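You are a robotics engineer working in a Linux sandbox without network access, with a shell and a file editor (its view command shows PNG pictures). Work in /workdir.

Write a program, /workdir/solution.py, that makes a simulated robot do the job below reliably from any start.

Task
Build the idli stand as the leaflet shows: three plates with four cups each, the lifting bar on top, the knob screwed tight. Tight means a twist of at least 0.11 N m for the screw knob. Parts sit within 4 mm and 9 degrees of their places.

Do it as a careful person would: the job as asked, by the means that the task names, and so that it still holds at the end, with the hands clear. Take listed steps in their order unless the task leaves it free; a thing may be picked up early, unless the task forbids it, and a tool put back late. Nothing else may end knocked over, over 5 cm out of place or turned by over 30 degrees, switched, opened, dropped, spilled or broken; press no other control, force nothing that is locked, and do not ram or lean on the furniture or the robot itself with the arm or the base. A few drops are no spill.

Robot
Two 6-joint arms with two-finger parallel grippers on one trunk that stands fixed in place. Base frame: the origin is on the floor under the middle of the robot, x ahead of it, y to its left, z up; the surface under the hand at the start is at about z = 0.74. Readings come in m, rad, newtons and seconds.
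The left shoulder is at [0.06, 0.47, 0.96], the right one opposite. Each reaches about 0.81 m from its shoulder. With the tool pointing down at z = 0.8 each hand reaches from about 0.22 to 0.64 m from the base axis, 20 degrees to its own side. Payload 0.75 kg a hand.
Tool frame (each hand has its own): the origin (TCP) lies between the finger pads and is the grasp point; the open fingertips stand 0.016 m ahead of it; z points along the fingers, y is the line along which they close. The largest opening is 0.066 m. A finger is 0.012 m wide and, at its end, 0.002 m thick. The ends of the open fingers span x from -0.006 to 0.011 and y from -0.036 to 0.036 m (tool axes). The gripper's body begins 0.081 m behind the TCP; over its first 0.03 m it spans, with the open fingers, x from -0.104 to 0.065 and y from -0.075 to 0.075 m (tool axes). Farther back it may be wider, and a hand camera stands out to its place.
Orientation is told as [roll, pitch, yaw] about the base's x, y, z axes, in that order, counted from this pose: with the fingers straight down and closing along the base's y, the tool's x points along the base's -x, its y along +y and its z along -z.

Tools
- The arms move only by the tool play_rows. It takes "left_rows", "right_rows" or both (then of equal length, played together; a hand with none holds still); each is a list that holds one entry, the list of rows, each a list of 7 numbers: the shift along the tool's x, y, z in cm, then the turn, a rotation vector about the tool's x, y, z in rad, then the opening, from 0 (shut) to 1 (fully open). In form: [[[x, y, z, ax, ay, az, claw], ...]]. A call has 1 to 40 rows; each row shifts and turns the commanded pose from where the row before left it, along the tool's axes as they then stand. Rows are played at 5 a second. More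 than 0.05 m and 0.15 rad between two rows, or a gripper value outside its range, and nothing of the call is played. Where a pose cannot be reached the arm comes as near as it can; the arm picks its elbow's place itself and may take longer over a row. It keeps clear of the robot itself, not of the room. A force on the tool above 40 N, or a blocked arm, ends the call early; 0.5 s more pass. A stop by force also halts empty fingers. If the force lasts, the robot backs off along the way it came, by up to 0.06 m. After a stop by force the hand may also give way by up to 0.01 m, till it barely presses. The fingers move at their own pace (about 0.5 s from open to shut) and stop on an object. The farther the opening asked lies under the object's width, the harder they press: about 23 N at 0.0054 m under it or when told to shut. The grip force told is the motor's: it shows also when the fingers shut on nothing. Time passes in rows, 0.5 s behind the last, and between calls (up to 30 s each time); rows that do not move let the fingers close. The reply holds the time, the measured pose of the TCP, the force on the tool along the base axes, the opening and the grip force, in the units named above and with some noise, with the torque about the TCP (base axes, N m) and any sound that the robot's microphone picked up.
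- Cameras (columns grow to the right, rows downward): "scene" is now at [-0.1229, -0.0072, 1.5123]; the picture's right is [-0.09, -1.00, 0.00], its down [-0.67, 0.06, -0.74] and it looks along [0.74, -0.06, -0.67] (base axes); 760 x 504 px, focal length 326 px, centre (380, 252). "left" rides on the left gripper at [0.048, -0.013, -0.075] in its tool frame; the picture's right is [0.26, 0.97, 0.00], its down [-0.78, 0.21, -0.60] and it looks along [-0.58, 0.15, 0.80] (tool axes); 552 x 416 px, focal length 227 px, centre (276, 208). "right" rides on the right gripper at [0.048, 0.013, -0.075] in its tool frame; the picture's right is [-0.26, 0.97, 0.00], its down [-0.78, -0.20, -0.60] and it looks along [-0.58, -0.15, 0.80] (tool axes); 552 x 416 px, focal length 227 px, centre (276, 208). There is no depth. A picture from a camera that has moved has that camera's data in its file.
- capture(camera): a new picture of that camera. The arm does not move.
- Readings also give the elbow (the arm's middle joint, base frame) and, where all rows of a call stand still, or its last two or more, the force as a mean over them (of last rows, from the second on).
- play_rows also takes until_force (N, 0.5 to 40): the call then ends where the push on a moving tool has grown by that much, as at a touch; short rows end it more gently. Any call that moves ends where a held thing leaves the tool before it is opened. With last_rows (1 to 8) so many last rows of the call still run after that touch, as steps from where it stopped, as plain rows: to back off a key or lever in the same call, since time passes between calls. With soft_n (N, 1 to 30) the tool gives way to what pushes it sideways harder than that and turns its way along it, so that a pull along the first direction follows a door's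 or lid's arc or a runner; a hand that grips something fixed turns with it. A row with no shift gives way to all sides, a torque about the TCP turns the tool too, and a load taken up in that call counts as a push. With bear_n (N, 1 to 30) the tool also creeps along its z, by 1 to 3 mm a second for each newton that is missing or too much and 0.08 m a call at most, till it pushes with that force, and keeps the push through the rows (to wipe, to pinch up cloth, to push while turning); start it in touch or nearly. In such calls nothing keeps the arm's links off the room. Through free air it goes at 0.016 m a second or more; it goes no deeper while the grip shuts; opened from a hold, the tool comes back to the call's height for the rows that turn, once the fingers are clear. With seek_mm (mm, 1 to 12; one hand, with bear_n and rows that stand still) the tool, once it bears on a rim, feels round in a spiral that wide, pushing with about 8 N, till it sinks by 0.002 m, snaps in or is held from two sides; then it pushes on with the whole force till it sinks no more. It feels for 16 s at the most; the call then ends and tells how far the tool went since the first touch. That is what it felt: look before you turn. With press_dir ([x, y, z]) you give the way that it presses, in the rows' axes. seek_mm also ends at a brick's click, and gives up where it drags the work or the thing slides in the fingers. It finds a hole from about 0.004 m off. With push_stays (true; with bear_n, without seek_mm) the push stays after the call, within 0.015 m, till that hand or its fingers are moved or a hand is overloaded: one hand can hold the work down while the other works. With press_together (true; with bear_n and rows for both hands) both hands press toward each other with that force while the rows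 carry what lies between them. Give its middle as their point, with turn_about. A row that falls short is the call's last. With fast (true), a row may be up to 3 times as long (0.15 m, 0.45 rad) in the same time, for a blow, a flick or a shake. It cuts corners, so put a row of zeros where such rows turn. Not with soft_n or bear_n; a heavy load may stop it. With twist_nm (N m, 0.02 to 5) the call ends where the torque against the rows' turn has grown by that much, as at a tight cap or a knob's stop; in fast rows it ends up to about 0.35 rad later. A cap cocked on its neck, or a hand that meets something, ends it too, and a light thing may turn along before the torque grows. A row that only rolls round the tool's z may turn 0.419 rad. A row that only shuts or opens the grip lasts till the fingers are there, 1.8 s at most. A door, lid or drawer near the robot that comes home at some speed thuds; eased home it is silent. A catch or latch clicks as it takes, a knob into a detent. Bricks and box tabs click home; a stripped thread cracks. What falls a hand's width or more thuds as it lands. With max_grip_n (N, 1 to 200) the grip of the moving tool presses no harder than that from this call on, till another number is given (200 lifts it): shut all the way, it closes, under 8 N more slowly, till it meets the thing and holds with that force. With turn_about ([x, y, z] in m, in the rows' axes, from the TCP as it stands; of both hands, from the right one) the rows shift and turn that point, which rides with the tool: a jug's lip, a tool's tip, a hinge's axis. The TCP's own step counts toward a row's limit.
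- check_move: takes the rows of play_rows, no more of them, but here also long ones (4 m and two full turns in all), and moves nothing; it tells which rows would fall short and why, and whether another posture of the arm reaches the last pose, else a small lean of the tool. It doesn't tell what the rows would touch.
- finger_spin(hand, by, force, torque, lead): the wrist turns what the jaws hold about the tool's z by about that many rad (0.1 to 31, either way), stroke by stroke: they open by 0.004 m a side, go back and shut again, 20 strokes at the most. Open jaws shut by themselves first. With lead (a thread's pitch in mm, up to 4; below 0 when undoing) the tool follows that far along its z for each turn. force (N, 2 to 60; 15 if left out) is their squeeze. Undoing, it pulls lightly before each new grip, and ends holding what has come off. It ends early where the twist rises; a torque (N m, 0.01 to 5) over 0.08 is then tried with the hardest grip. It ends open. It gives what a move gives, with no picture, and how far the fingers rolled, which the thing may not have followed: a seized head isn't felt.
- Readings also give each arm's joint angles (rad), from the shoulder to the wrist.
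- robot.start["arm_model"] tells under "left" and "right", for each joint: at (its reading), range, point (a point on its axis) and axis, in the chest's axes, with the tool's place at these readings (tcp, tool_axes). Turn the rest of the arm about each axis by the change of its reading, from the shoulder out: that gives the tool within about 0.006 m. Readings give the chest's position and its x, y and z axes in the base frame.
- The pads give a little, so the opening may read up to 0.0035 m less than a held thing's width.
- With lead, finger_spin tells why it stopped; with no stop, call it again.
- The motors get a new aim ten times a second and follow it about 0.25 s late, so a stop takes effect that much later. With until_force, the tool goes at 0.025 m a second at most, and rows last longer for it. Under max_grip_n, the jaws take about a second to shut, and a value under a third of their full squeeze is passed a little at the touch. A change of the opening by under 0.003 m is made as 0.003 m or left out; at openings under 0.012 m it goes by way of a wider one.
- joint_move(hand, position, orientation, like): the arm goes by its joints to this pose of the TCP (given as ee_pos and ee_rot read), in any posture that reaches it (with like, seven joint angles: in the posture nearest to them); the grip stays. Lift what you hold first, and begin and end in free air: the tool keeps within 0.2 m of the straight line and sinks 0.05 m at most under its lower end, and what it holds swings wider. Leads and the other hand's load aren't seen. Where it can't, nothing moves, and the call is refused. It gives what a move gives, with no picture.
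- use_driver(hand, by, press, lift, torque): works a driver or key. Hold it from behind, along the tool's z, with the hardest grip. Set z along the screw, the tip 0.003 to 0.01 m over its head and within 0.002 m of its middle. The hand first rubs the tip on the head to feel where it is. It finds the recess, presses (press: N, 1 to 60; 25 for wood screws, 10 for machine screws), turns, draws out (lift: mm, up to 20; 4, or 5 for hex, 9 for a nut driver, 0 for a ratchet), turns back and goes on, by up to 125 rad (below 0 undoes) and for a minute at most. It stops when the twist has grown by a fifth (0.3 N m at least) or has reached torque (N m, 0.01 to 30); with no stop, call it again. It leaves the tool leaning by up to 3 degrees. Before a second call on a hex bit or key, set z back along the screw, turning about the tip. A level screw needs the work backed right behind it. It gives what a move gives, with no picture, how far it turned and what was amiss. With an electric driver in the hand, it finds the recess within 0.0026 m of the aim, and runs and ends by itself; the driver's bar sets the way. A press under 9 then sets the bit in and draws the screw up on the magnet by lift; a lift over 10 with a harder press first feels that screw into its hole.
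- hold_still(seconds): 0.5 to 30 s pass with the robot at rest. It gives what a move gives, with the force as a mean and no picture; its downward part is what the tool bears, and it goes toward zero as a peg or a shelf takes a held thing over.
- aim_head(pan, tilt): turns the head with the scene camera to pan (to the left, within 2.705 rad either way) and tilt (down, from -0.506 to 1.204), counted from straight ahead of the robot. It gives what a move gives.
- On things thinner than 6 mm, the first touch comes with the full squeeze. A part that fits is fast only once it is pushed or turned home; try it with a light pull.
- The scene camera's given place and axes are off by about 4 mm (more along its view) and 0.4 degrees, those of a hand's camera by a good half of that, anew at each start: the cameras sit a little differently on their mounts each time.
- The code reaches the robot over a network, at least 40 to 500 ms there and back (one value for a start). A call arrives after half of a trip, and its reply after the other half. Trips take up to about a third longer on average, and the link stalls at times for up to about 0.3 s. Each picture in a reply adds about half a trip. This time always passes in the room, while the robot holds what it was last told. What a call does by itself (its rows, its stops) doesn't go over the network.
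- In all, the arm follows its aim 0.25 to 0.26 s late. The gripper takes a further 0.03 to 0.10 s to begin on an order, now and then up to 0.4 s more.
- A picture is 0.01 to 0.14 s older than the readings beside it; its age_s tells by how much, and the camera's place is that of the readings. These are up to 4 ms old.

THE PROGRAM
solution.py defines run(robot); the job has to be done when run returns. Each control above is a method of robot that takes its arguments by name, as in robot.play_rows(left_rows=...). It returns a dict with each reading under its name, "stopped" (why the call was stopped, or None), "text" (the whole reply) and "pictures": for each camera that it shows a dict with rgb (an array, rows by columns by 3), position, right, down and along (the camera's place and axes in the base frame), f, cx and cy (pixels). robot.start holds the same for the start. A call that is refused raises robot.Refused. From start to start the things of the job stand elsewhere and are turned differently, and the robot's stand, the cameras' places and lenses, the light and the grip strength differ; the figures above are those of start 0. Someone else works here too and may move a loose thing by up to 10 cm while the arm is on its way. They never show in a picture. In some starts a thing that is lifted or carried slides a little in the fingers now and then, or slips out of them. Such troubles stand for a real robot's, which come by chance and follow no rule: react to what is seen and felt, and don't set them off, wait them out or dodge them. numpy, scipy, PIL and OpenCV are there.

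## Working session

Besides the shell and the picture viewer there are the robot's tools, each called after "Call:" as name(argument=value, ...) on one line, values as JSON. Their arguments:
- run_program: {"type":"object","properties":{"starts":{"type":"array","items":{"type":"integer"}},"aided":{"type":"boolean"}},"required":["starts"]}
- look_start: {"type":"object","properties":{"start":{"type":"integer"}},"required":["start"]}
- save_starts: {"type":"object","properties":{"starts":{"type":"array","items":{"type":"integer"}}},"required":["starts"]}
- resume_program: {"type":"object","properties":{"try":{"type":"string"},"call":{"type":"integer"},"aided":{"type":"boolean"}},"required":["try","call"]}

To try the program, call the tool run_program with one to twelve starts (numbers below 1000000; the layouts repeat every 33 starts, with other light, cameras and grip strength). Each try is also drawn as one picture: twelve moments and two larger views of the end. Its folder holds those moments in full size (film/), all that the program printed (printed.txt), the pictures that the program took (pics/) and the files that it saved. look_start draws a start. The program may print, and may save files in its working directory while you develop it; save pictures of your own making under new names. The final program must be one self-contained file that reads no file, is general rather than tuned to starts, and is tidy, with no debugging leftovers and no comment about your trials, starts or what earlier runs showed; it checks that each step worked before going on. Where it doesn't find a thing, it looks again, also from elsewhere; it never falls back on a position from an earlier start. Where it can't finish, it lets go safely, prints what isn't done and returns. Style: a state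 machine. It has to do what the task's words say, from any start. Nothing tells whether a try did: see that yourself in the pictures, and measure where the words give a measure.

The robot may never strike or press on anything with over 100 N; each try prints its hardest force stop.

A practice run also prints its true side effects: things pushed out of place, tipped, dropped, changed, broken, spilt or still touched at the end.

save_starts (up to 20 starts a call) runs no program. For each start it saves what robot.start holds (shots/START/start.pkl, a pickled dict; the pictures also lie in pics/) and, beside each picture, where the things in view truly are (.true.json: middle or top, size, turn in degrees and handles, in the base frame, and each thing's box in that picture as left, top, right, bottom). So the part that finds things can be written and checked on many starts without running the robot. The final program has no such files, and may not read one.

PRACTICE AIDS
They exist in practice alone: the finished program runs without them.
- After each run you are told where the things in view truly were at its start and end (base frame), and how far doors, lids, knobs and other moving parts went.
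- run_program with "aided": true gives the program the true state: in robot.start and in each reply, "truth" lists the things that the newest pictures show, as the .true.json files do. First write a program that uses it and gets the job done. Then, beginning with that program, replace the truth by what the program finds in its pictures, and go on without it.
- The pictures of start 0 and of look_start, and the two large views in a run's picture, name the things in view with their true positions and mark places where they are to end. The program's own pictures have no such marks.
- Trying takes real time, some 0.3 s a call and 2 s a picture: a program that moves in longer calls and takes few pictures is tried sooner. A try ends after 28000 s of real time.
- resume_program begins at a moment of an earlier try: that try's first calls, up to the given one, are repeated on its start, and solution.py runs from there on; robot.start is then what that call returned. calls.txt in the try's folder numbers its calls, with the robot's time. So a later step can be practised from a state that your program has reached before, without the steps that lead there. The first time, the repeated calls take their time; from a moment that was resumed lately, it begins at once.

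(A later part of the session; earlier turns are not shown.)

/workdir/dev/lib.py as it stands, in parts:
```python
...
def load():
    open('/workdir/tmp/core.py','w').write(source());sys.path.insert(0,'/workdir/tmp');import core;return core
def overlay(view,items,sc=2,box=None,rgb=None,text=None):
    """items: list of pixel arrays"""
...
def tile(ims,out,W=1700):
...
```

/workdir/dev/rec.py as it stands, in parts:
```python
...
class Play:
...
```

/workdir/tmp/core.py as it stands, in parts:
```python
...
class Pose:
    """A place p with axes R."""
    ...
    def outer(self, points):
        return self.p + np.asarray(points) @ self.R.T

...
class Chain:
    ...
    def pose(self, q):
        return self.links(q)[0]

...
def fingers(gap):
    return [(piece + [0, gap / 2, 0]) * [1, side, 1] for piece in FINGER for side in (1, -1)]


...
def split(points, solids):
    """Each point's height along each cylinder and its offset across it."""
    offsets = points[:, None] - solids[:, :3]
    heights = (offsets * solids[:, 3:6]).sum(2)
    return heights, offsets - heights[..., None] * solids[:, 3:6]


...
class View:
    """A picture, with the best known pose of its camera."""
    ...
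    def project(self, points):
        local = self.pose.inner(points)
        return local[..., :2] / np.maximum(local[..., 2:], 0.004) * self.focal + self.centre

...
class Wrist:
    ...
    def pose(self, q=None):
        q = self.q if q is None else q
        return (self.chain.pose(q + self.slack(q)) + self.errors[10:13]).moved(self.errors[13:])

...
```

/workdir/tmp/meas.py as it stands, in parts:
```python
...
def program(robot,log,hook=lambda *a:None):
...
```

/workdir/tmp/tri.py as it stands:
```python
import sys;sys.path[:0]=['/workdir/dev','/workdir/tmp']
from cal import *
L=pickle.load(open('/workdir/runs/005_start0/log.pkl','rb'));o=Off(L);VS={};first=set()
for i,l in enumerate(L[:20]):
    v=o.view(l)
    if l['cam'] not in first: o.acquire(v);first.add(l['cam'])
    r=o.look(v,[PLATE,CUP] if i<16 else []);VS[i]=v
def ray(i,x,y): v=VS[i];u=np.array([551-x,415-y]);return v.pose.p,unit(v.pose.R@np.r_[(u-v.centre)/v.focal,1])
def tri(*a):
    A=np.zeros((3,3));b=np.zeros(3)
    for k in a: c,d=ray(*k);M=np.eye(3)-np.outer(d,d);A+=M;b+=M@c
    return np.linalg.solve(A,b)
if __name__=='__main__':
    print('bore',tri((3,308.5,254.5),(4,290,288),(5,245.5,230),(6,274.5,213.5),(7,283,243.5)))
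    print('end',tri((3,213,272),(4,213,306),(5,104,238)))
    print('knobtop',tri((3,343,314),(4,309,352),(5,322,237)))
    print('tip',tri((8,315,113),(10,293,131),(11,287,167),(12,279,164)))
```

```bash
cd /workdir; cat src/e_room.py src/f_arm.py
```

```text
FLAT = spread(10, 10, 0.1, 0.03, 0.03, 25)
LOOSE = spread(8, 8, 4, 10, 10, 12)
SURE = 0.5


class Room:
    """The mats and the parts, as far as they have been seen."""

    def __init__(self):
        self.estimate, self.mats = Estimate(), []
        shapes = [STAND] + [PLATE] * 3 + [BAR, KNOB] + [CUP] * 12
        self.parts = [Part(self.estimate, shape) for shape in shapes]
        self.stand, self.bar, self.knob = self.parts[0], self.parts[4], self.parts[5]

    def loose(self, shape):
        return [part for part in self.parts if part.shape is shape and part.known and not part.mounted]

    def solids(self, *without):
        kept = [part.solids() for part in self.parts if part.known and part not in without]
        return np.concatenate([np.zeros((0, 8)), *kept])

    def find_mats(self, view):
        """Finds the green and the blue mat; each is kept as its least and greatest x and y."""
        xs, ys = np.arange(0.15, 0.9, 0.002), np.arange(-0.65, 0.65, 0.002)
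        grid = np.stack(np.meshgrid(xs, ys, [MAT], indexing='ij'), -1)[:, :, 0]
        plan = sample(view.image, view.project(grid))
        red, green, blue = np.moveaxis(plan / np.median(plan[plan.min(2) > 130], axis=0), 2, 0)
        self.mats = []
        for mask in ((green > 1.2 * red) & (green > 1.12 * blue), (blue > 1.5 * red) & (blue > 1.15 * green)):
            mask = cv2.morphologyEx(np.uint8(mask & (green > 0.15)), cv2.MORPH_OPEN, np.ones((2, 2)))
            count, labels = cv2.connectedComponents(cv2.dilate(mask, np.ones((15, 15))))
            sizes = np.bincount(labels[mask > 0], minlength=count)
            if sizes.max() > 2000:
                i, j = np.nonzero((labels == sizes.argmax()) & (mask > 0))
                self.mats.append(np.percentile(np.c_[xs[i], ys[j]], [0.1, 99.9], axis=0))
        return len(self.mats) == 2

    def inside_mat(self, point):
        """How far a point lies inside a mat's edge, below zero outside."""
        return max(min(*(point[:2] - low), *(high - point[:2])) for low, high in self.mats)

    def surface(self, point):
        return np.r_[point[:2], MAT if self.inside_mat(point) > 0 else TABLE]

    def accept(self, part, fit, view):
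        """Takes in a good fit; a part that isn't where it was thought to be starts anew where it is seen."""
        if not (part.known and part.take_in(fit, view, 35)):
            seen = view.camera.pose() @ view.pose.inverse() @ fit.pose
            if part is self.stand:
                seen = Pose([*seen.p[:2], TABLE], rz(seen.yaw))
            part.reset(part.nearest_twin(seen) if part.known else seen, FLAT if part is self.stand else LOOSE, part.wrist)
            part.known = True
            part.take_in(fit, view, 35)
        view.pose = view.camera.pose()

    def check(self, view, part, slack=spread(1, 1, 1, 1, 1, 1)):
        """Looks for a known part where it should be.  Tells True, False, or None where it is out of sight."""
        solids = self.solids(part)
        if view.visible(part.shape, part.pose(), solids)[4] < 0.25:
            return None
        fit = view.locate(part.shape, part.pose(), 2 * part.doubt(view.camera) + slack, solids)
        if fit.quality > SURE and fit.share > 0.2:
            self.accept(part, fit, view)
            return True
        return False

    def discover(self, view, shape, low, high, tilts):
        """Looks for the parts of a shape whose places are not known, between two corners of the table."""
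        missing = [part for part in self.parts if part.shape is shape and not part.known]
        if not missing:
            return
        centres = [np.array([x, y, 0]) for x in np.arange(low[0] + 0.04, high[0] + 0.04, 0.08)
                   for y in np.arange(low[1] + 0.04, high[1] + 0.04, 0.08)]
        places = [centre + TABLE * UP if shape is STAND else self.surface(centre) for centre in centres]
        fits = []
        for tilt in tilts:
            poses = [shape.resting(place, R) for place in places for R in shape.attitudes(tilt)]
            for pose in view.scan(shape, poses, 0.04, self.solids(), 3 * len(missing) + 5):
                if shape is not STAND:
                    pose = self.settled(shape, pose, view)
                fits.append(view.refine(shape, pose, FLAT if shape is STAND else LOOSE / 4, self.solids()))
        for fit in sorted(fits, key=lambda f: -f.evidence):
            middle = fit.pose.outer(shape.height / 2 * UP)
            free = all(np.linalg.norm(middle - part.middle()) > 0.75 * min(shape.radius, part.shape.radius) + 0.012
                       for part in self.parts if part.known)
            if missing and free and fit.quality > SURE and fit.share > 0.4:
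                self.accept(missing.pop(0), fit, view)

    def settled(self, shape, pose, view):
        """The pose moved along the line of sight till the part lies on the surface that is under it."""
        ray = pose.p - view.pose.p
        return pose + ray / ray[2] * (self.surface(pose.p)[2] - shape.lowest(pose))

# ---------------------------------------------------------------- moving an arm

class Trouble(Exception):
    """A step has not worked out."""


def hand_balls(sign, gap):
    """Balls (x, y, z, radius in tool axes) that stand for the fingers and, after them, the gripper's body."""
    cuts = [(16, -1.5, 7.5, 0, 2), (8, -4, 9, 0.7, 4.5), (-2, -7.5, 11.5, 1.6, 8), (-14, -11.5, 14.5, 2.7, 13),
            (-27, -16, 17.5, 4, 18), (-40, -20, 21, 5, 23), (-52, -25, 27, 6, 26), (-68, -27, 19, 7, 26)]
    tips = [[x, side * (y + gap / 2 / MM), z, 0] for z, *ends in cuts
            for x in (ends[0], (ends[0] + ends[1]) / 2, ends[1]) for y in ends[2:] for side in (1, -1)]
    body = ([[x, y, -95, 15] for x in (-9, 9) for y in np.linspace(-63, 63, 8)]
            + [[x, y, z, 18] for x in (-89, -70) for y in (-10, 10) for z in (-114, -124)]
            + [[-42, 0, -126, 16], [55, 13 * sign, -85, 14], [35, 10 * sign, -92, 9],
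               [0, 0, -125, 30], [0, 0, -160, 32], [0, 0, -200, 38]])
    return MM * np.array(tips + body)


def eased(count):
    """Shares of a way for count rows: it starts gently and ends more gently still."""
    t = np.arange(1, count + 1) / count
    speeds = np.minimum(np.minimum(t * count / 2, 1), ((1 - t) * count / 3.5 + 0.25) ** 2)
    return np.cumsum(speeds) / speeds.sum()


class Arm:
    """Brings a tool to true poses, making up for the joints' errors, sag and friction."""

    STIFFNESS = np.array([43, 265, 227, 10.4, 37, 10.4])
    SIGHT = unit(np.array([-0.24, 0, 0.97]))

    def __init__(self, robot, side, room):
        self.robot, self.side, self.room = robot, side, room
        self.chain = Chain(side)
        self.wrist = Wrist(room.estimate, self.chain, np.delete(robot.start[side + '_joint angles'], 2))
        self.mount = self.told_pose(robot.start).inverse() @ picture_pose(robot.start['pictures'][side])
        self.camera = Camera(room.estimate, self.mount, spread(1.6, 1.6, 1.6, 0.22, 0.22, 0.22), self.wrist)
        self.command, self.way, self.learnt = self.wrist.q, np.zeros(6), np.zeros((2, 6))
        self.held, self.opening, self.aligned = None, 0.066, False
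        self.sense(robot.start)

    # ------------------------------------------------------------ readings

    def told_pose(self, reply):
        return Pose(reply[self.side + '_ee_pos'], Rotation.from_euler('xyz', reply[self.side + '_ee_rot']).as_matrix() @ DOWN)

    def follow(self, q, told):
        """Sets the joint readings to those near q that agree best with the told pose of the tool."""
        weighted = self.chain.jacobian(q).T * np.repeat([1e2, 10], 3)
        self.wrist.q = q + np.linalg.solve(weighted @ self.chain.jacobian(q) + 0.3 * np.eye(6),
                                           weighted @ (told - self.chain.pose(q)))

    def sense(self, reply):
        self.follow(np.delete(reply[self.side + '_joint angles'], 2), self.told_pose(reply))
        self.gap = self.camera.gap = reply[self.side + '_finger_gap']
        self.force = np.array(reply[self.side + '_ft_force'])
        return reply

    def pose(self):
        return self.wrist.pose()

    def picture(self):
        picture = self.robot.capture(camera=self.side)['pictures'][self.side]
        self.follow(self.wrist.q, picture_pose(picture) @ self.mount.inverse())
        self.wrist.age()
        view = View(picture, self.camera)
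        if not self.aligned:
            self.align(view)
        return view

    def align(self, view):
        """Gets a first idea of the joints' zero errors by laying all known parts onto a picture."""
        seen = [view.visible(part.shape, part.pose(), self.room.solids(part)) for part in self.room.parts if part.known]
        points, pixels, normals, weights = (np.concatenate([edges[k] for edges in seen]) for k in range(4))
        if len(points) > 60:
            some, span = slice(None, None, 1 + len(points) // 400), self.wrist.span
            slopes = -view.slopes(points[some], view.pose.p) @ self.wrist.slopes(view.pose.p)[:, span]
            doubt = self.room.estimate.covariance[span, span] + np.diag(np.r_[[0] * 10, 6e-3, 6e-3, 0, [0] * 6] ** 2)
            self.wrist.adjust(view.best_shift(pixels[some], normals[some], weights[some], slopes, doubt))
            view.pose, self.aligned = self.camera.pose(), True

    # ------------------------------------------------------------ planning

    def posture(self, pose, spare=0.):
        """Joint readings for a true pose, well within the joints' ranges and off the straight arm, or None."""
        q = self.wrist.reading(pose)
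        low, high = np.array([-2.2, -1.6, 0.42, -2.7, 0.25, -2.9]), np.array([2.2, 1.18, 2.95, 2.7, 2.1, 2.9])
        return q if q is not None and (q > low + spare).all() and (q < high - spare).all() else None

    def viewpoint(self, point, R, distance):
        """The tool's pose with these axes from which the camera sees a point clear of the fingers."""
        return Pose(point - R @ (distance * self.SIGHT + self.mount.p), R)

    def trace(self, poses, start=None, straight=True):
        """Legs (arrays of joint readings) through the poses, or None where one is out of reach."""
        q, legs = self.wrist.q if start is None else start, []
        for pose in poses:
            here, end = self.wrist.pose(q), self.posture(pose)
            if end is None:
                return None
            twist = pose - here
            shares = np.linspace(0, 1, 3 + int(np.linalg.norm(twist[:3]) / 0.012 + np.abs(end - q).max() / 0.1))
            between = [self.wrist.reading(here.moved(s * twist)) if straight else q + s * (end - q) for s in shares[1:-1]]
            if any(step is None for step in between):
                return None
            leg = np.array([q, *between, end])
            if np.abs(np.diff(leg, axis=0)).max() > 0.35 or leg[:, 4].min() < min(0.2, q[4]) or leg[:, 2].min() < min(0.36, q[2]):
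                return None
            legs.append(leg)
            q = end
        return legs

    def room_at(self, q, solids, gap, load=()):
        """The least distance of arm, fingers and the load's balls from the solids, the table and the wall."""
        tool, joints, _ = self.chain.links(q + self.wrist.slack(q))
        balls = np.concatenate([hand_balls(self.chain.sign, gap), np.reshape(load, (-1, 4))])
        points = np.r_[self.wrist.pose(q).outer(balls[:, :3]), np.linspace(joints[2], joints[3], 8)]
        radii = np.r_[balls[:, 3], [0.036] * 8]
        ground = np.full(len(points), TABLE)
        for low, high in self.room.mats:
            ground[((points[:, :2] > low - 0.006) & (points[:, :2] < high + 0.006)).all(1)] = MAT
        distances = np.minimum(points[:, 2] - ground, points[:, 1] + 0.6)
        near = solids[np.linalg.norm(solids[:, :3] - (tool.p + joints[3]) / 2, axis=1) < 0.33]
        if len(near):
            distances = np.minimum(distances, clearance(points, near))
        return (distances - radii).min()

    def load_balls(self, shape, local):
        """Balls in tool axes along the rims of a part that is held at the local pose."""
        rims = [ring(r, z, 6 + int(r / 0.004), 0, x, y)[:, :3] for x, y, r, *ends in shape.solids for z in ends]
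        points = local.outer(np.concatenate(rims))
        return np.c_[points, np.zeros(len(points))]

    def is_clear(self, legs, margin):
        """Tells whether a way keeps the margin, or near its ends at least the room that there is."""
        path, solids = np.concatenate(legs), self.room.solids(self.held)
        load = self.load_balls(self.held.shape, self.held.local) if self.held else ()
        places = np.array([self.chain.pose(q).p for q in path])
        needed = np.full(len(path), margin)
        for end in (0, -1):
            there = self.room_at(path[end], solids, self.gap, load) - 1.5 * MM
            needed = np.minimum(needed, there + 0.12 * np.linalg.norm(places - places[end], axis=1))
        order = np.argsort(np.arange(len(path)) % 4, kind='stable')
        return all(self.room_at(path[k], solids, self.gap, load) > needed[k] for k in order)

    def detours(self, goal):
        """Lists of poses by way of which the goal may be reached, the likeliest first."""
        here, random = self.pose(), np.random.default_rng(0)
        yield []
        for height in (0, 0.83, 0.87, 0.92, 0.98, 1.03):
            level = max(height, here.p[2], goal.p[2])
            yield [pose + (level - pose.p[2]) * UP for pose in (here, goal) if level > pose.p[2] + 0.01]
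        for attempt in range(400):
            vias = []
            for pose, share in ((here, 0.3), (goal, 0.7)):
                place = pose.p + random.choice([0, share]) * (goal.p + here.p - 2 * pose.p) / 2
                place = place + random.normal(0, 0.015 + attempt / 5000, 3)
                place[2] = max(here.p[2], goal.p[2]) + random.uniform(-0.02, 0.04 + attempt / 2000)
                vias.append(Pose(place, rz(random.normal(0, 0.1 + attempt / 300)) @ pose.R))
            middle = vias[0].moved((vias[1] - vias[0]) / 2)
            middle = Pose(middle.p + random.normal(0, 0.05, 3) * [1, 1, 0], rz(random.uniform(-np.pi, np.pi)) @ goal.R)
            yield vias if attempt % 2 else [vias[0], middle, vias[1]]

    def route(self, goal):
        for vias in self.detours(goal):
            legs = self.trace([*vias, goal], straight=self.held is not None)
            if legs and self.is_clear(legs, 0.018):
                return legs
        raise Trouble(f'the {self.side} arm finds no free way')

    # ------------------------------------------------------------ moving

    def lag(self, q):
        """Command minus reading for each joint: while it turns backward, and while it turns forward."""
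        own = self.chain.torques(q, 0)
        shoulder, roll = own[1] - 6, -20 * own[3]
        table = [[-4, -36 - 3.8 * shoulder, -17, roll - 3, -4, -4], [3, -2 - 1.3 * shoulder, 1, roll + 3, 5, 4]]
        return 1e-3 * np.array(table) - (self.chain.torques(q, self.wrist.load) - own) / self.STIFFNESS + self.learnt

    def timed(self, leg, step):
        """The readings to aim at, row by row, for a leg that is to be run at step (m) a row."""
        places = np.array([self.chain.pose(q).p for q in leg])
        rows = np.maximum(np.linalg.norm(np.diff(places, axis=0), axis=1) / step,
                          np.abs(np.diff(leg, axis=0)).max(1) / min(0.1, 6 * step))
        marks = np.r_[0, np.cumsum(rows + 1e-9)]
        return np.array([np.interp(eased(3 + int(marks[-1] + 0.5)) * marks[-1], marks, joint) for joint in leg.T]).T

    def rows(self, aims):
        """Rows for play_rows that bring the joints to these readings, and the command and way after each."""
        way, last, pose, rows, states = self.way, self.wrist.q, self.chain.pose(self.command), [], []
        for q in aims:
            way, last = np.clip(way + (q - last) / 0.0008, -1, 1), q
            backward, forward = self.lag(q)
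            command = q + backward + (forward - backward) * (way + 1) / 2
            goal = self.chain.pose(command)
            twist = goal - pose
            count = 1 + int(max(np.linalg.norm(twist[:3]) / 0.048, np.linalg.norm(twist[3:]) / 0.145))
            for _ in range(count):
                step = both(pose.R.T) @ twist / count
                rows.append([*(100 * step[:3]).tolist(), *step[3:].tolist(), self.opening / 0.066])
                states.append((command, way))
                pose = pose.moved(twist / count)
        return rows, states

    def play(self, legs, step, free=True, **options):
        """Runs the legs; tells whether they were run to the end.  In free air the arm's lag is learnt."""
        rows, states = self.rows(np.concatenate([self.timed(leg, step) for leg in legs]))
        for first in range(0, len(rows), 40):
            reply = self.sense(self.robot.play_rows(**{self.side + '_rows': [rows[first:first + 40]]}, **options))
            self.command, self.way = states[min(first + 40, len(rows)) - 1]
            if reply['stopped']:
                self.command, self.way, self.stop = self.wrist.q, np.zeros(6), reply['stopped']
                return False
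        backward, forward = self.lag(self.wrist.q)
        lag = self.command - self.wrist.q
        if free:
            miss = np.clip(lag - np.where(self.way > 0, forward, backward), -0.01, 0.01) * (np.abs(self.way) > 0.99)
            self.learnt += (0.3 if step > 0.012 else 0.7) * miss * [self.way < 0, self.way > 0]
            backward, forward = self.lag(self.wrist.q)
        self.way = np.clip(2 * (lag - backward) / np.maximum(forward - backward, 0.002) - 1, -1, 1)
        return True

    def move(self, poses, step=0.012, **options):
        """Goes straight through the poses."""
        legs = self.trace(poses)
        if legs is None:
            raise Trouble(f'the {self.side} arm cannot reach')
        return self.play(legs, step, **options)

    def travel(self, goal):
        if not self.play(self.route(goal), 0.022 if self.held else 0.035):
            raise Trouble(f'the {self.side} arm was stopped on its way: {self.stop}')

    def settle(self, goal, within=1.2 * MM):
        """Corrects the tool's pose in free air till it is within a distance of the goal."""
        for _ in range(4):
            miss = goal - self.pose()
            if np.linalg.norm(miss[:3]) < within and np.linalg.norm(miss[3:]) < within / 0.1:
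                return
            self.move([goal], 0.004)

    def jump(self, q):
        """Goes by the joints, in free air, to a known command."""
        pose = self.chain.pose(q)
        self.sense(self.robot.joint_move(hand=self.side, position=pose.p.tolist(), like=np.insert(q, 2, 0).tolist(),
                                         orientation=Rotation.from_matrix(pose.R @ DOWN).as_euler('xyz').tolist()))
        self.command, self.way = q, np.zeros(6)

    def grip(self, opening, **options):
        self.opening = opening
        self.sense(self.robot.play_rows(**{self.side + '_rows': [[[0.] * 6 + [opening / 0.066]] * 2]}, **options))
```

```bash
cd /workdir; cat dev/lib.py dev/rec.py tmp/meas.py tmp/tri2.py; ls runs/010_start1 runs/010_start1/pics | head -80; sed -n 30,60p runs/010_start1/calls.txt | cut -c1-250
```

```text
import glob,sys,types,pickle,numpy as np,cv2
np.set_printoptions(precision=3,suppress=True,linewidth=200)
def source(): return '\n'.join(open(f).read().rstrip('\n')+'\n' for f in sorted(glob.glob('/workdir/src/[a-z]_*.py'))).replace('\n\n\n\n','\n\n\n')
def load():
    open('/workdir/tmp/core.py','w').write(source());sys.path.insert(0,'/workdir/tmp');import core;return core
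def overlay(view,items,sc=2,box=None,rgb=None,text=None):
    """items: list of pixel arrays"""
    im=np.clip(view.image[:,:,::-1] if rgb is None else rgb[:,:,::-1],0,255).astype(np.uint8);im=cv2.resize(im,None,fx=sc,fy=sc,interpolation=cv2.INTER_CUBIC)
    for uv,c in items:
        for p in uv:
            if abs(p).max()<3000: cv2.circle(im,tuple(int(round(x)) for x in (p+.5)*sc-.5),1 if sc>2 else 0,c,-1) if sc>2 else cv2.rectangle(im,tuple(int(round(x)) for x in (p+.5)*sc-1),tuple(int(round(x)) for x in (p+.5)*sc),c,-1)
    if isinstance(box,str):
        uv=np.concatenate([i[0] for i in items]);box=[*np.clip(uv.min(0)-10,0,None),*(uv.max(0)+10)]
    if box is not None: b=[int(x*sc) for x in box];im=im[b[1]:b[3],b[0]:b[2]]
    if view.image.shape[0]==416: im=im[::-1,::-1]
    im=np.ascontiguousarray(im)
    if text: cv2.putText(im,text,(2,12),0,.42,(0,0,0),3);cv2.putText(im,text,(2,12),0,.42,(0,255,255),1)
    return im
def tile(ims,out,W=1700):
    rows=[[]];x=0
    for m in ims:
        if x+m.shape[1]>W and rows[-1]: rows.append([]);x=0
        rows[-1].append(m);x+=m.shape[1]
    W=max(sum(m.shape[1] for m in r) for r in rows);O=np.zeros((sum(max(m.shape[0] for m in r) for r in rows),W,3),np.uint8);y=0
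    for r in rows:
        x=0
        for m in r: O[y:y+m.shape[0],x:x+m.shape[1]]=m;x+=m.shape[1]
        y+=max(m.shape[0] for m in r)
    cv2.imwrite(out,O)
import pickle,time,sys,zlib,traceback,numpy as np
class Rec:
    """records all calls; tape.pkl is written at the end"""
    def __init__(s,robot): s._r=robot;s.Refused=robot.Refused;s.start=robot.start;s.tape=[('start',{},robot.start)];s.truth=robot.start.get('truth');s.n=0;s.clock=0
    def __getattr__(s,name):
        def call(**k):
            try: r=getattr(s._r,name)(**k)
            except s.Refused as e: s.tape.append((name,k,str(e)));raise
            s.tape.append((name,k,r));s.n+=1;s.truth=r.get('truth') or s.truth;s.clock=r.get('clock',s.clock);return r
        return call
    def save(s): pickle.dump(s.tape,open('tape.pkl','wb'))
class End(BaseException): pass
class Play:
    class Refused(Exception): pass
    def __init__(s,run): s.tape=pickle.load(open(f'/workdir/runs/{run}/tape.pkl','rb'));s.start=s.tape[0][2];s.i=0;s.n=0;s.truth=s.start.get('truth');s.clock=0
    def __getattr__(s,name):
        def call(**k):
            while True:
                s.i+=1
                if s.i>=len(s.tape): raise End()
                n,kk,r=s.tape[s.i]
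                if n==name and k.get('camera')==kk.get('camera'): break
                if name!='capture' and n=='capture':
                    s.i-=1;return s.last
                if n=='capture': raise End()
            if isinstance(r,str): raise s.Refused(r)
            s.n=s.i;s.truth=r.get('truth') or s.truth;s.clock=r.get('clock',s.clock)
            if name!='capture': s.last=r
            return r
        return call
import sys;sys.path[:0]=['/workdir/dev']
from lib import *
from core import *
from rec import *
def program(robot,log,hook=lambda *a:None):
    room=Room();L,R=Arm(robot,'left',room),Arm(robot,'right',room)
    robot.play_rows(left_rows=[[[1,0,-3,0,0,0,1]]*3])
    for a in(L,R): a.jump(a.chain.solve(Pose([.27,-.45*a.chain.sign,1.08],tool_axes(0,0))))
    robot.aim_head(pan=0.,tilt=.85);pic=robot.capture(camera='scene')['pictures']['scene']
    cam=Camera(room.estimate,picture_pose(pic),spread(5,5,7,.45,.45,.45));sv=View(pic,cam);room.find_mats(sv)
    for sh,lo,hi in((STAND,(.3,-.15),(.65,.1)),(PLATE,(.25,.05),(.75,.52)),(BAR,(.22,0),(.7,.5)),(KNOB,(.22,0),(.7,.5)),(CUP,(.22,-.55),(.8,.05))): room.discover(sv,sh,lo,hi,(0,))
    def look(a,point,off,lean,dist,settle=False):
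        h=bearing(point-a.chain.shoulder)+off*DEG;g=a.viewpoint(point,tool_axes(h,lean*DEG),dist);q=a.posture(g)
        if q is None or a.room_at(q,room.solids(),.066)<.012: print('skip',point,off,lean,dist,q);return
        try: a.travel(g)
        except Trouble as e: print(e);return
        e0=g-a.pose()
        if settle: a.settle(g)
        e1=g-a.pose();v=a.picture();res=[]
        for p in sorted((p for p in room.parts if p.known),key=lambda p:np.linalg.norm(p.middle()-v.pose.p)/p.shape.radius):
            if np.linalg.norm(p.middle()-v.pose.p)<.42: res.append((p,room.check(v,p)))
        hook(a,v,res,room);print(a.side[0],robot.n,'err %.1f %.1f'%(np.linalg.norm(e0[:3])*1e3,np.linalg.norm(e1[:3])*1e3),''.join(p.shape.name[0].upper() if ok else '' if ok is None else p.shape.name[0] for p,ok in res));return v
    for a in(L,R):
        def play(legs,step,free=True,a=a,old=a.play,**k):
            q0=a.wrist.q;w0=a.way;r=old(legs,step,free,**k);log.append((a.side,step,q0,w0,legs,a.command,a.wrist.q,a.learnt.copy()));return r
        a.play=play
    g=room.mats[0].mean(0);b=room.mats[1].mean(0)
    for dx,dy,off,lean in((-.03,0,0,5),(.1,-.08,-35,20),(.1,.12,40,20),(-.08,.05,60,5)): look(L,np.r_[g+[dx,dy],MAT],off,lean,.27)
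    for dx,dy,off,lean in((0,0,0,10),(-.13,-.1,-40,0),(-.1,.08,30,5),(.17,.1,-10,25),(.14,-.12,35,20)): look(R,np.r_[b+[dx,dy],MAT],off,lean,.27)
    sv.pose=cam.pose();room.find_mats(sv)
    for p in(room.knob,room.bar):
        if p.known:
            for off,lean,d in((0,5,.15),(70,35,.14),(-70,35,.14),(40,55,.14),(-40,55,.14)): look(L,p.middle(),off,lean,d,True)
    s=room.stand.pose().p
    for a in(L,R):
        for z,off,lean,d in((.1,-30,50,.2),(.19,30,45,.13),(.02,25,40,.16),(.19,-20,25,.14)): look(a,s+z*UP,off,lean,d,True)
        a.travel(Pose([.27,-.45*a.chain.sign,1.08],tool_axes(0,0)))
    return room
def run(robot):
    r=Rec(robot);log=[]
    try: program(r,log)
    finally: r.save();pickle.dump(log,open('servo.pkl','wb'))
from tri import *
b=tri((3,308.5,254.5),(4,290,288),(5,245.5,230));k=tri((3,343,314),(4,309,352),(5,322,237));print(b*1e3,k*1e3)
from scipy.optimize import minimize
def fitdims(build,x0,views,pose0,steps,rounds=14):
    rng=np.random.default_rng(0);x=np.r_[0,0,0,x0];C=np.diag(np.r_[1,1,2,steps]**2.)
    G={}
    def score(x):
        sh=build(*x[3:]);pose=Pose(pose0.p+[x[0]*MM,x[1]*MM,0],rz(x[2]*DEG)@pose0.R);s=0
        for i,so in views:
            v=VS[i];P,u,n,w,_=v.visible(sh,pose,so);g=np.linalg.norm(sample(v.image,(u+.7*n)[None])-sample(v.image,(u-.7*n)[None]),axis=2)[0];s+=(np.sqrt(g)*w).sum()/w.sum()
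        return s
    for it in range(rounds):
        X=rng.multivariate_normal(x,C,150);sc=np.array([score(y) for y in X]);B=X[np.argsort(-sc)[:15]];C=.5*C+.5*(B-x).T@(B-x)/15;x=B.mean(0)
    print(np.round(x,1),score(x));return build(*x[3:]),Pose(pose0.p+[x[0]*MM,x[1]*MM,0],rz(x[2]*DEG)@pose0.R)
def knob(rt,zt,rh,z1,z0,rn): return Shape('knob',0,.02,[ring(rt,zt,28,.6),ring(rh,z0,28,.7),ring(rn,0,14,.5)],[(0,0,rh,z0,z1),(0,0,rt,z1-1,zt),(0,0,rn,0,z0+1)],cones=[(rh,z0,rh,z1,4,1),(rh,z1,rt,zt,2,1),(rn,0,rn,z0,3,1)])
def bar(rh,h,sq,end,hw,z0,z1): return Shape('bar',np.pi,.03,[ring(rh,h,16,.5),ring(rh,0,12,.5),square(sq,h,3)],[(0,0,rh,0,h)]+[(x,0,hw-1,z0+.5,z1-.5) for x in(-42,-30,-18,18,30,42)],boxes=[((s*(end+11)/2,0,(z0+z1)/2),((end-11)/2,hw,(z1-z0)/2),3,.1) for s in(1,-1)])
N=np.zeros((0,8));kp=Pose([*k[:2],MAT])
K,kp=fitdims(knob,[13,(k[2]-MAT)*1e3,15.5,20,9,9],[(i,N) for i in(3,4,5)],kp,[1,1,1,2,2,1.5],20);ks=cylinders(kp,K.solids)
B,bp=fitdims(bar,[11,(b[2]-MAT)*1e3,5.3,50,9,1,12],[(i,ks) for i in(3,4,5)],Pose([*b[:2],MAT],rz(87*DEG)),[.7,1,.3,2,1,1,1],20)
ims=[overlay(VS[i],[(VS[i].visible(K,kp,N)[1],(0,0,255)),(VS[i].visible(B,bp,ks)[1],(0,255,255))],3,'fit',(255*(L[i]['pic']['rgb']/255.)**.5)) for i in(3,4,5)]
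def cup(rr,rb,zb,r1,r0): return Shape('cup',0,.04,[ring(rr,32,48),ring(rb,zb,36,.5),ring(r0,0,20,.5)],[(0,0,rb,zb,32),(0,0,(r0+r1)/2,8,zb+1),(0,0,r0,0,9)],cones=[(rb,zb,rb,32,5,1),(r0,0,r1,zb,5,1)])
p=min((p for p in o.parts if p.shape is CUP),key=lambda p:np.linalg.norm(p.pose().p-[.381,-.35,.749]));so=o.solids(p)
Cu,cp=fitdims(cup,[24.2,24.5,18,19.5,16],[(i,so) for i in(13,14,15)],p.pose(),[.3,.3,1,1,1.5]);ims+=[overlay(VS[i],[(VS[i].visible(Cu,cp,so)[1],(0,0,255))],3,'fit',L[i]['pic']['rgb']) for i in(13,15)]
def stand(zb,zt,rc0,rc1,zc,hp,zp,rt): return Shape('stand',np.pi/2,.9,[ring(70,zb,60),ring(rc1,zc,16,1),ring(rc0,zt,16,1)],[(0,0,70,0,zb),(0,0,rc1,zt,zc),(0,0,5.2,24,zp),(0,0,3,179,202)],cones=[(rc0,zt,rc1,zc,6,1),(rt,189,rt,199,5,1)],boxes=[((0,0,(zp+zc)/2),(hp,hp,(zp-zc)/2),4,.6)])
p=[p for p in o.parts if p.shape is STAND][0];t=tri((8,315,113),(10,293,131),(11,287,167),(12,279,164))
St,sp=fitdims(stand,[4,5.5,14,12,24.5,5,180,3],[(i,N) for i in(8,9,10,11,12)],Pose([*t[:2],TABLE],p.pose().R),[1,1,1,1,1,.3,2,.3],20);ims+=[overlay(VS[i],[(VS[i].visible(St,sp,N)[1],(0,0,255))],2,'fit',L[i]['pic']['rgb']) for i in(8,9,10,12)]
tile(ims,'/workdir/tmp/a.png')
runs/010_start1:
calls.txt
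film
film.png
pics
printed.txt
servo.pkl
solution.py
tape.pkl

runs/010_start1/pics:
000_left.json
000_left.png
000_right.json
000_right.png
000_scene.json
000_scene.png
006_scene.json
006_scene.png
009_left.json
009_left.png
011_left.json
011_left.png
014_left.json
014_left.png
016_left.json
016_left.png
019_right.json
019_right.png
021_right.json
021_right.png
024_right.json
024_right.png
026_right.json
026_right.png
029_right.json
029_right.png
036_left.json
036_left.png
040_left.json
040_left.png
047_left.json
047_left.png
057_left.json
057_left.png
065_left.json
065_left.png
073_left.json
073_left.png
082_left.json
082_left.png
091_left.json
091_left.png
100_left.json
100_left.png
108_left.json
108_left.png
115_left.json
115_left.png
122_left.json
122_left.png
127_right.json
127_right.png
129_right.json
129_right.png
132_right.json
132_right.png
135_right.json
135_right.png
30 68.1 s play_rows
31 69.7 s play_rows
32 70.0 s capture
33 79.3 s play_rows
34 82.9 s play_rows
35 84.5 s play_rows
36 86.0 s play_rows
37 86.3 s capture
38 95.6 s play_rows
39 99.8 s play_rows
40 102.8 s play_rows
41 106.0 s play_rows
42 109.2 s play_rows
43 112.5 s play_rows
44 112.8 s capture
45 121.7 s play_rows
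46 124.5 s play_rows
47 127.2 s play_rows
48 129.8 s play_rows
49 132.2 s play_rows
50 132.6 s capture
51 138.5 s play_rows
52 140.7 s play_rows
53 142.9 s play_rows
54 145.0 s play_rows
55 146.8 s play_rows
56 147.2 s capture
57 156.5 s play_rows
58 159.9 s play_rows
59 162.1 s play_rows
60 164.3 s play_rows
```

View /workdir/start0/pics/000_scene.png

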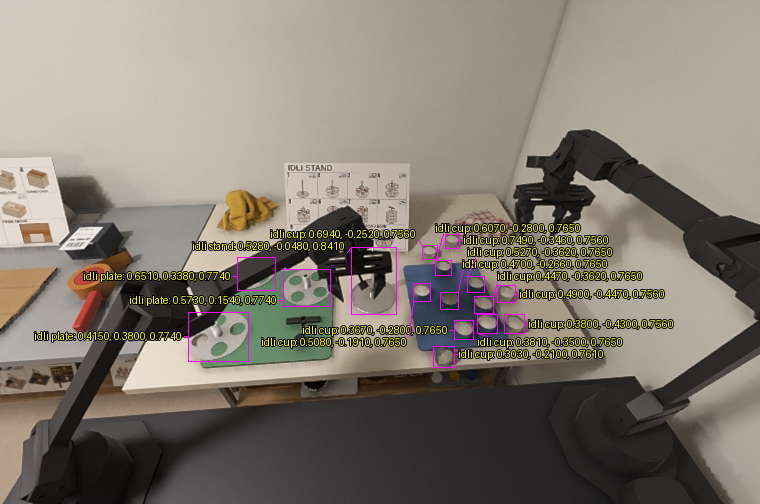

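```bash
cd /workdir; cat runs/010_start1/printed.txt | head -40; cat > tmp/bug.py <<'E'
import sys;sys.path[:0]=['/workdir/dev']
from lib import *
load()
from core import *
t=pickle.load(open('runs/010_start1/tape.pkl','rb'))
for i in range(36,52):
    n,k,r=t[i]
    if n=='play_rows': print(i,len(k['left_rows'][0]),r['stopped'],np.array(r['left_joint angles']),r['text'][:260].replace('\n',' | '))
s=pickle.load(open('runs/010_start1/servo.pkl','rb'))
for e in s[12:26]:
    print(e[0],e[1],'aim',e[4][-1][-1],'cmd',e[5],'q',e[6]); 
    if e[1]>.02: print(np.concatenate(e[4]).min(0),np.concatenate(e[4]).max(0))
E
python tmp/bug.py
```

```text
l 7 err 1.7 1.7 PPPBK
l 9 err 1.4 1.4 PB
l 11 err 1.1 1.1 P
l 13 err 1.8 1.8 PPPB
r 15 err 1.3 1.3 CCCCCCCCC
r 17 err 0.4 0.4 CCCCCC
r 19 err 1.3 1.3 SCCCCCC
r 21 err 2.2 2.2 CCC
r 23 err 2.4 2.4 CcCCC
l 29 err 2.0 0.7 PPBSK
l 32 err 2.1 0.3 PBK
l 37 err 2.5 0.9 PBK
l 44 err 33.5 35.7 PPBSK
skip [0.325 0.24  0.763] -40 55 0.14 None
l 50 err 27.8 18.5 PBPC
l 56 err 16.8 6.2 BPPPK
l 63 err 10.4 42.4 PBSKc
l 70 err 9.5 3.5 PBPSPK
skip [0.403 0.208 0.754] -40 55 0.14 [ 0.197  0.516  2.247  1.702  0.865 -2.724]
l 77 err 25.9 28.6 SCcCC
l 83 err 58.5 17.7 Cc
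l 89 err 35.0 23.1 SPCc
l 95 err 19.0 17.8 SCCcC
r 99 err 3.8 0.6 SPCCC
r 101 err 0.7 0.7 PBC
r 104 err 1.8 0.9 SPCC
r 106 err 0.6 0.6 SPCc
36 3 None [ 0.328  0.351  0.     2.147  0.845  0.881 -2.285] clock: 86.0 | left_ee_pos: [0.3387, 0.2534, 0.8182] | left_ee_rot: [0.023, -0.616, -1.988] | left_ft_force: [4.5, -0.8, -2.2] | left_wrist_torque: [-0.02, 0.06, -0.05] | left_finger_gap: 0.0661 | left_grip_force: 0.0 | left_joint angles: [0.328, 0.351, 0.0, 2.147, 0.845, 0.
38 40 None [ 1.07   0.138  0.     2.457 -0.929  0.937  1.354] clock: 95.6 | left_ee_pos: [0.2857, 0.3261, 0.8417] | left_ee_rot: [0.656, -0.303, -0.537] | left_ft_force: [1.5, -3.8, -1.0] | left_wrist_torque: [0.13, -0.02, 0.12] | left_finger_gap: 0.0661 | left_grip_force: 0.0 | left_joint angles: [1.07, 0.138, 0.0, 2.457, -0.929, 0.9
39 20 None [ 1.326  0.244  0.     2.566 -1.6    0.923  2.702] clock: 99.8 | left_ee_pos: [0.2804, 0.245, 0.8408] | left_ee_rot: [0.049, -0.972, -0.082] | left_ft_force: [-0.8, 2.4, 1.8] | left_wrist_torque: [-0.02, 0.16, -0.03] | left_finger_gap: 0.0661 | left_grip_force: 0.0 | left_joint angles: [1.326, 0.244, 0.0, 2.566, -1.6, 0.923
40 11 None [ 1.33   0.25   0.     2.562 -1.593  0.934  2.702] clock: 102.8 | left_ee_pos: [0.281, 0.2449, 0.8411] | left_ee_rot: [0.056, -0.981, -0.082] | left_ft_force: [-1.7, 2.1, 2.0] | left_wrist_torque: [-0.02, 0.09, 0.0] | left_finger_gap: 0.0661 | left_grip_force: 0.1 | left_joint angles: [1.33, 0.25, 0.0, 2.562, -1.593, 0.934,
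41 11 None [ 1.325  0.232  0.     2.571 -1.595  0.927  2.69 ] clock: 106.0 | left_ee_pos: [0.2809, 0.2467, 0.8435] | left_ee_rot: [0.058, -0.976, -0.089] | left_ft_force: [-0.9, -0.8, 1.9] | left_wrist_torque: [0.03, -0.03, 0.05] | left_finger_gap: 0.0661 | left_grip_force: 0.0 | left_joint angles: [1.325, 0.232, 0.0, 2.571, -1.595, 0
42 12 None [ 1.325  0.237  0.     2.567 -1.593  0.932  2.691] clock: 109.2 | left_ee_pos: [0.2815, 0.2473, 0.8434] | left_ee_rot: [0.063, -0.981, -0.089] | left_ft_force: [-0.2, 0.6, 2.4] | left_wrist_torque: [0.04, -0.07, 0.06] | left_finger_gap: 0.0661 | left_grip_force: 0.0 | left_joint angles: [1.325, 0.237, 0.0, 2.567, -1.593, 0.
43 12 None [ 1.326  0.236  0.     2.566 -1.597  0.925  2.688] clock: 112.5 | left_ee_pos: [0.2806, 0.2448, 0.843] | left_ee_rot: [0.059, -0.976, -0.096] | left_ft_force: [-0.7, 1.6, 2.1] | left_wrist_torque: [0.04, -0.12, 0.12] | left_finger_gap: 0.0661 | left_grip_force: 0.2 | left_joint angles: [1.326, 0.236, 0.0, 2.566, -1.597, 0.9
45 38 None [ 0.635  0.407  0.     1.74  -0.014  0.944 -0.051] clock: 121.7 | left_ee_pos: [0.4115, 0.2136, 0.8488] | left_ee_rot: [0.014, -0.05, -0.691] | left_ft_force: [1.4, -0.8, 1.7] | left_wrist_torque: [0.12, 0.08, -0.03] | left_finger_gap: 0.0661 | left_grip_force: 0.1 | left_joint angles: [0.635, 0.407, 0.0, 1.74, -0.014, 0.94
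46 10 None [ 0.635  0.408  0.     1.752 -0.009  0.939 -0.051] clock: 124.5 | left_ee_pos: [0.4086, 0.2149, 0.8459] | left_ee_rot: [0.009, -0.044, -0.689] | left_ft_force: [0.6, -0.5, 1.8] | left_wrist_torque: [0.1, 0.11, -0.02] | left_finger_gap: 0.0661 | left_grip_force: 0.0 | left_joint angles: [0.635, 0.408, 0.0, 1.752, -0.009, 0.9
47 9 None [ 0.634  0.412  0.     1.763 -0.005  0.929 -0.056] clock: 127.2 | left_ee_pos: [0.4066, 0.2163, 0.8415] | left_ee_rot: [0.007, -0.04, -0.691] | left_ft_force: [0.4, -1.6, 2.3] | left_wrist_torque: [0.11, 0.15, -0.04] | left_finger_gap: 0.0661 | left_grip_force: 0.0 | left_joint angles: [0.634, 0.412, 0.0, 1.763, -0.005, 0.9
48 9 None [ 0.632  0.419  0.     1.765 -0.002  0.93  -0.056] clock: 129.8 | left_ee_pos: [0.4052, 0.2176, 0.8376] | left_ee_rot: [0.001, -0.03, -0.687] | left_ft_force: [0.6, -0.8, 1.5] | left_wrist_torque: [0.11, 0.1, 0.02] | left_finger_gap: 0.0661 | left_grip_force: 0.0 | left_joint angles: [0.632, 0.419, 0.0, 1.765, -0.002, 0.93,
49 8 None [ 0.635  0.424  0.     1.778 -0.042  0.918 -0.023] clock: 132.2 | left_ee_pos: [0.4052, 0.2235, 0.8323] | left_ee_rot: [0.033, -0.021, -0.682] | left_ft_force: [-0.6, 0.2, 1.0] | left_wrist_torque: [0.03, 0.08, 0.02] | left_finger_gap: 0.0661 | left_grip_force: 0.1 | left_joint angles: [0.635, 0.424, 0.0, 1.778, -0.042, 0.9
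51 24 None [ 1.007  0.442  0.     1.958 -0.799  0.962  2.053] clock: 138.5 | left_ee_pos: [0.3616, 0.2133, 0.8232] | left_ee_rot: [0.089, -0.625, 0.471] | left_ft_force: [1.6, -1.8, 1.3] | left_wrist_torque: [0.15, 0.01, 0.08] | left_finger_gap: 0.0661 | left_grip_force: 0.0 | left_joint angles: [1.007, 0.442, 0.0, 1.958, -0.799, 0.96
left 0.004 aim [ 0.694  0.245  2.098  0.001  0.719 -0.055] cmd [ 0.693  0.21   2.082  0.002  0.716 -0.054] q [ 0.694  0.243  2.096 -0.001  0.719 -0.048]
left 0.004 aim [ 0.694  0.245  2.098  0.001  0.719 -0.055] cmd [ 0.693  0.242  2.098  0.003  0.719 -0.056] q [ 0.695  0.243  2.098 -0.002  0.718 -0.045]
left 0.035 aim [ 1.138  0.31   2.218 -0.85   0.878  2.26 ] cmd [ 1.139  0.309  2.219 -0.858  0.875  2.256] q [ 1.138  0.306  2.218 -0.855  0.876  2.257]
[ 0.696  0.157  2.062 -0.85   0.716 -0.043] [ 1.138  0.31   2.218 -0.004  0.989  2.26 ]
left 0.004 aim [ 1.138  0.31   2.218 -0.85   0.878  2.26 ] cmd [ 1.139  0.31   2.219 -0.851  0.882  2.257] q [ 1.138  0.309  2.219 -0.851  0.878  2.255]
left 0.035 aim [ 0.327  0.349  2.145  0.843  0.883 -2.282] cmd [ 0.324  0.349  2.145  0.854  0.881 -2.29 ] q [ 0.323  0.35   2.14   0.848  0.888 -2.289]
[ 0.327  0.176  2.119 -0.851  0.88  -2.282] [1.139 0.349 2.219 0.843 0.992 2.255]
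left 0.004 aim [ 0.327  0.349  2.145  0.843  0.883 -2.282] cmd [ 0.329  0.339  2.147  0.847  0.879 -2.282] q [ 0.324  0.351  2.141  0.847  0.884 -2.289]
left 0.004 aim [ 0.327  0.349  2.145  0.843  0.883 -2.282] cmd [ 0.331  0.315  2.149  0.844  0.878 -2.278] q [ 0.327  0.351  2.146  0.844  0.883 -2.285]
left 0.035 aim [ 1.326  0.389  2.565 -1.702  0.934  2.877] cmd [ 1.329  0.39   2.551 -1.709  0.937  2.883] q [ 1.326  0.243  2.566 -1.599  0.923  2.702]
[ 0.327  0.116  2.123 -1.702  0.879 -2.289] [1.326 0.389 2.573 0.848 0.988 2.877]
left 0.004 aim [ 1.326  0.389  2.565 -1.702  0.934  2.877] cmd [ 1.325  0.393  2.551 -1.712  0.94   2.886] q [ 1.33   0.25   2.561 -1.594  0.935  2.703]
left 0.004 aim [ 1.326  0.389  2.565 -1.702  0.934  2.877] cmd [ 1.324  0.4    2.563 -1.719  0.935  2.893] q [ 1.325  0.232  2.57  -1.594  0.928  2.689]
left 0.004 aim [ 1.326  0.389  2.565 -1.702  0.934  2.877] cmd [ 1.325  0.407  2.553 -1.726  0.939  2.9  ] q [ 1.326  0.237  2.568 -1.593  0.934  2.692]
left 0.004 aim [ 1.326  0.389  2.565 -1.702  0.934  2.877] cmd [ 1.325  0.414  2.551 -1.733  0.937  2.907] q [ 1.327  0.236  2.567 -1.597  0.926  2.689]
left 0.035 aim [ 0.633  0.451  1.779 -0.003  0.829 -0.055] cmd [ 0.631  0.48   1.782  0.001  0.825 -0.06 ] q [ 0.635  0.407  1.74  -0.014  0.944 -0.048]
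[ 0.633  0.125  1.737 -1.592  0.829 -0.055] [ 1.328  0.451  2.564 -0.003  0.958  2.685]
left 0.004 aim [ 0.633  0.451  1.779 -0.003  0.829 -0.055] cmd [ 0.63   0.483  1.785  0.004  0.822 -0.062] q [ 0.635  0.407  1.751 -0.008  0.939 -0.049]
```

```bash
cd /workdir; python - <<'E'
import pickle
t=pickle.load(open('runs/010_start1/tape.pkl','rb'))
for i in (38,39,40,45,46):
    n,k,r=t[i]
    print(i,r['text'].split('right_elbow')[1][:900]); print(list(r.keys()) if i==39 else '')
E
```

```text
38 : [0.2151, -0.467, 1.2241]
left joints allow a turn about the tool's z of: [4.363, -1.571]
chest position: [0.0001, -0.0, 0.96]
chest axes: [[1.0, 0.0, 0.0], [0.0, 1.0, 0.0], [0.0, 0.0, 1.0]]
head pan, tilt: [-0.002, 0.85]

39 : [0.2151, -0.467, 1.2241]
left joints allow a turn about the tool's z of: [0.0, -0.349]
chest position: [0.0001, -0.0, 0.96]
chest axes: [[1.0, 0.0, 0.0], [0.0, 1.0, 0.0], [0.0, 0.0, 1.0]]
head pan, tilt: [-0.002, 0.85]
['stopped', 'text', 'clock', 'left_ee_pos', 'left_ee_rot', 'left_ft_force', 'left_wrist_torque', 'left_finger_gap', 'left_grip_force', 'left_joint angles', 'left_elbow', 'left hand out of reach, approached as far as the arm can', 'right_ee_pos', 'right_ee_rot', 'right_ft_force', 'right_wrist_torque', 'right_finger_gap', 'right_grip_force', 'right_joint angles', 'right_elbow', "left joints allow a turn about the tool's z of", 'chest position', 'chest axes', 'head pan, tilt', 'truth', 'pictures']
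40 : [0.2151, -0.467, 1.2241]
left joints allow a turn about the tool's z of: [0.0, -0.349]
chest position: [0.0001, -0.0, 0.96]
chest axes: [[1.0, 0.0, 0.0], [0.0, 1.0, 0.0], [0.0, 0.0, 1.0]]
head pan, tilt: [-0.002, 0.85]

45 : [0.214, -0.4672, 1.224]
left joints allow a turn about the tool's z of: [2.967, -2.967]
chest position: [0.0001, -0.0, 0.96]
chest axes: [[1.0, 0.0, 0.0], [0.0, 1.0, 0.0], [0.0, 0.0, 1.0]]
head pan, tilt: [-0.002, 0.85]

46 : [0.214, -0.4672, 1.224]
left joints allow a turn about the tool's z of: [2.967, -2.967]
chest position: [0.0001, -0.0, 0.96]
chest axes: [[1.0, 0.0, 0.0], [0.0, 1.0, 0.0], [0.0, 0.0, 1.0]]
head pan, tilt: [-0.002, 0.85]
```

```bash
cd /workdir; cat > tmp/close.py <<'E'
import sys;sys.path[:0]=['/workdir/dev','/workdir/tmp']
from lib import *
load()
from core import *
from rec import *
import meas,time
out={}
for run in('010_start9','010_start1'):
    P=Play(run);V=[];st={}
    def hook(a,v,res,room):
        st['room']=room;pic=P.tape[P.i][2]['pictures'][a.side]
        V.append(dict(n=P.i,side=a.side,pic={k:pic[k] for k in pic},q=a.wrist.q,pose=(v.pose.p,v.pose.R),gap=a.gap,arm=a))
    t=time.process_time()
    try: meas.program(P,[],hook)
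    except End: pass
    print(time.process_time()-t)
    room=st['room']
    for d in V:
        a=d.pop('arm');a.wrist.q=d['q'];a.wrist.errors[13:]=0;p=a.camera.pose();d['final']=(p.p,p.R);d['tool']=(a.pose().p,a.pose().R)
    out[run]=dict(V=V,parts=[(p.shape.name,p.known,p.pose().p,p.pose().R) for p in room.parts])
pickle.dump(out,open('tmp/close.pkl','wb'))
E
python tmp/close.py 2>&1 | cut -c1-80 | tr '\n' ';'
```

```text
l 7 err 2.0 2.0 PPPBK;l 9 err 2.1 2.1 PB;l 11 err 0.3 0.3 P;l 13 err 1.1 1.1 PPPB;r 15 err 1.8 1.8 CCCCCCC;r 17 err 2.5 2.5 CCCC;r 19 err 0.7 0.7 SCCcCCC;r 21 err 1.0 1.0 CCCC;r 23 err 1.2 1.2 CCC;l 29 err 3.2 1.7 PPBSK;l 32 err 2.7 0.4 PBK;l 36 err 2.0 0.6 BK;l 41 err 2.5 1.0 PBPSK;l 46 err 1.9 0.6 PBSK;l 52 err 1.3 1.8 PB;l 54 err 1.2 1.2 BPPPK;l 58 err 2.1 0.7 PBSK;l 62 err 2.5 1.1 PBPSKP;skip [0.457 0.15  0.754] -40 55 0.14 [ 0.316  0.626  1.954  1.607  0.794 -2.47 ];l 69 err 3.9 0.9 SCCCc;l 73 err 5.7 0.4 PCC;l 75 err 0.5 0.5 SPCC;skip [ 0.522 -0.044  0.93 ] -20 25 0.14 None;r 80 err 3.5 1.1 SPCCCC;r 84 err 1.3 0.9 PB;r 90 err 3.5 1.4 SPK;r 96 err 2.5 1.7 SPCCC;12.078776134;l 7 err 1.7 1.7 PPPBK;l 9 err 1.4 1.4 PB;l 11 err 1.1 1.1 P;l 13 err 1.8 1.8 PPPB;r 15 err 1.3 1.3 CCCCCCCCC;r 17 err 0.4 0.4 CCCCCC;r 19 err 1.3 1.3 SCCCCCC;r 21 err 2.2 2.2 CCC;r 23 err 2.4 2.4 CcCCC;l 29 err 2.0 0.7 PPBSK;l 32 err 2.1 0.3 PBK;l 37 err 2.5 0.9 PBK;l 44 err 33.5 35.7 PPBSK;skip [0.325 0.24  0.763] -40 55 0.14 None;l 50 err 27.8 18.5 PBPC;l 56 err 16.8 6.2 BPPPK;l 63 err 10.4 42.4 PBSKc;l 70 err 9.5 3.5 PBPSPK;skip [0.403 0.208 0.754] -40 55 0.14 [ 0.197  0.516  2.247  1.702  0.865 -2.724];l 77 err 25.9 28.6 SCcCC;l 83 err 58.5 17.7 Cc;l 89 err 35.0 23.1 SPCc;l 95 err 19.0 17.8 SCCcC;r 99 err 3.8 0.6 SPCCC;r 101 err 0.7 0.7 PBC;r 104 err 1.8 0.9 SPCC;r 106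 err 0.6 0.6 SPCc;10.731952325;
```

```bash
cd /workdir; cat > tmp/close2.py <<'E'
import sys;sys.path[:0]=['/workdir/dev','/workdir/tmp']
from lib import *
load()
from core import *
D=pickle.load(open('/workdir/tmp/close.pkl','rb'))
class FC:
    def __init__(s,d): s.d=d
    def pose(s): return Pose(*s.d['pose'])
    def blinds(s): return [Pose(*s.d['tool']).outer(p) for p in fingers(s.d['gap'])]
def views(run): return {d['n']:View(d['pic'],FC(d)) for d in D[run]['V']},{d['n']:d for d in D[run]['V']}
def part(run,name): return [Pose(p[2],p[3]) for p in D[run]['parts'] if p[0]==name]
def crop(v,d,pt,half,sc,gamma=.45):
    u=v.project(pt);im=(255*(d['pic']['rgb']/255.)**gamma)
    h=half*v.focal/np.linalg.norm(pt-v.pose.p)
    m=overlay(v,[],sc,[max(u[0]-h,0),max(u[1]-h,0),u[0]+h,u[1]+h],im,str(d['n']));return m
if __name__=='__main__':
    VS,L=views('010_start9');k=part('010_start9','knob')[0];b=part('010_start9','bar')[0]
    ims=[crop(VS[n],L[n],k.outer([0,0,.013]),.026,4) for n in(29,32,36,41,46)]+[crop(VS[n],L[n],b.outer([0,0,.007]),.058,2.3) for n in(52,54,58,62)]
    tile(ims,'/workdir/tmp/a.png')
E
python tmp/close2.py
```

```text
(no output)
```

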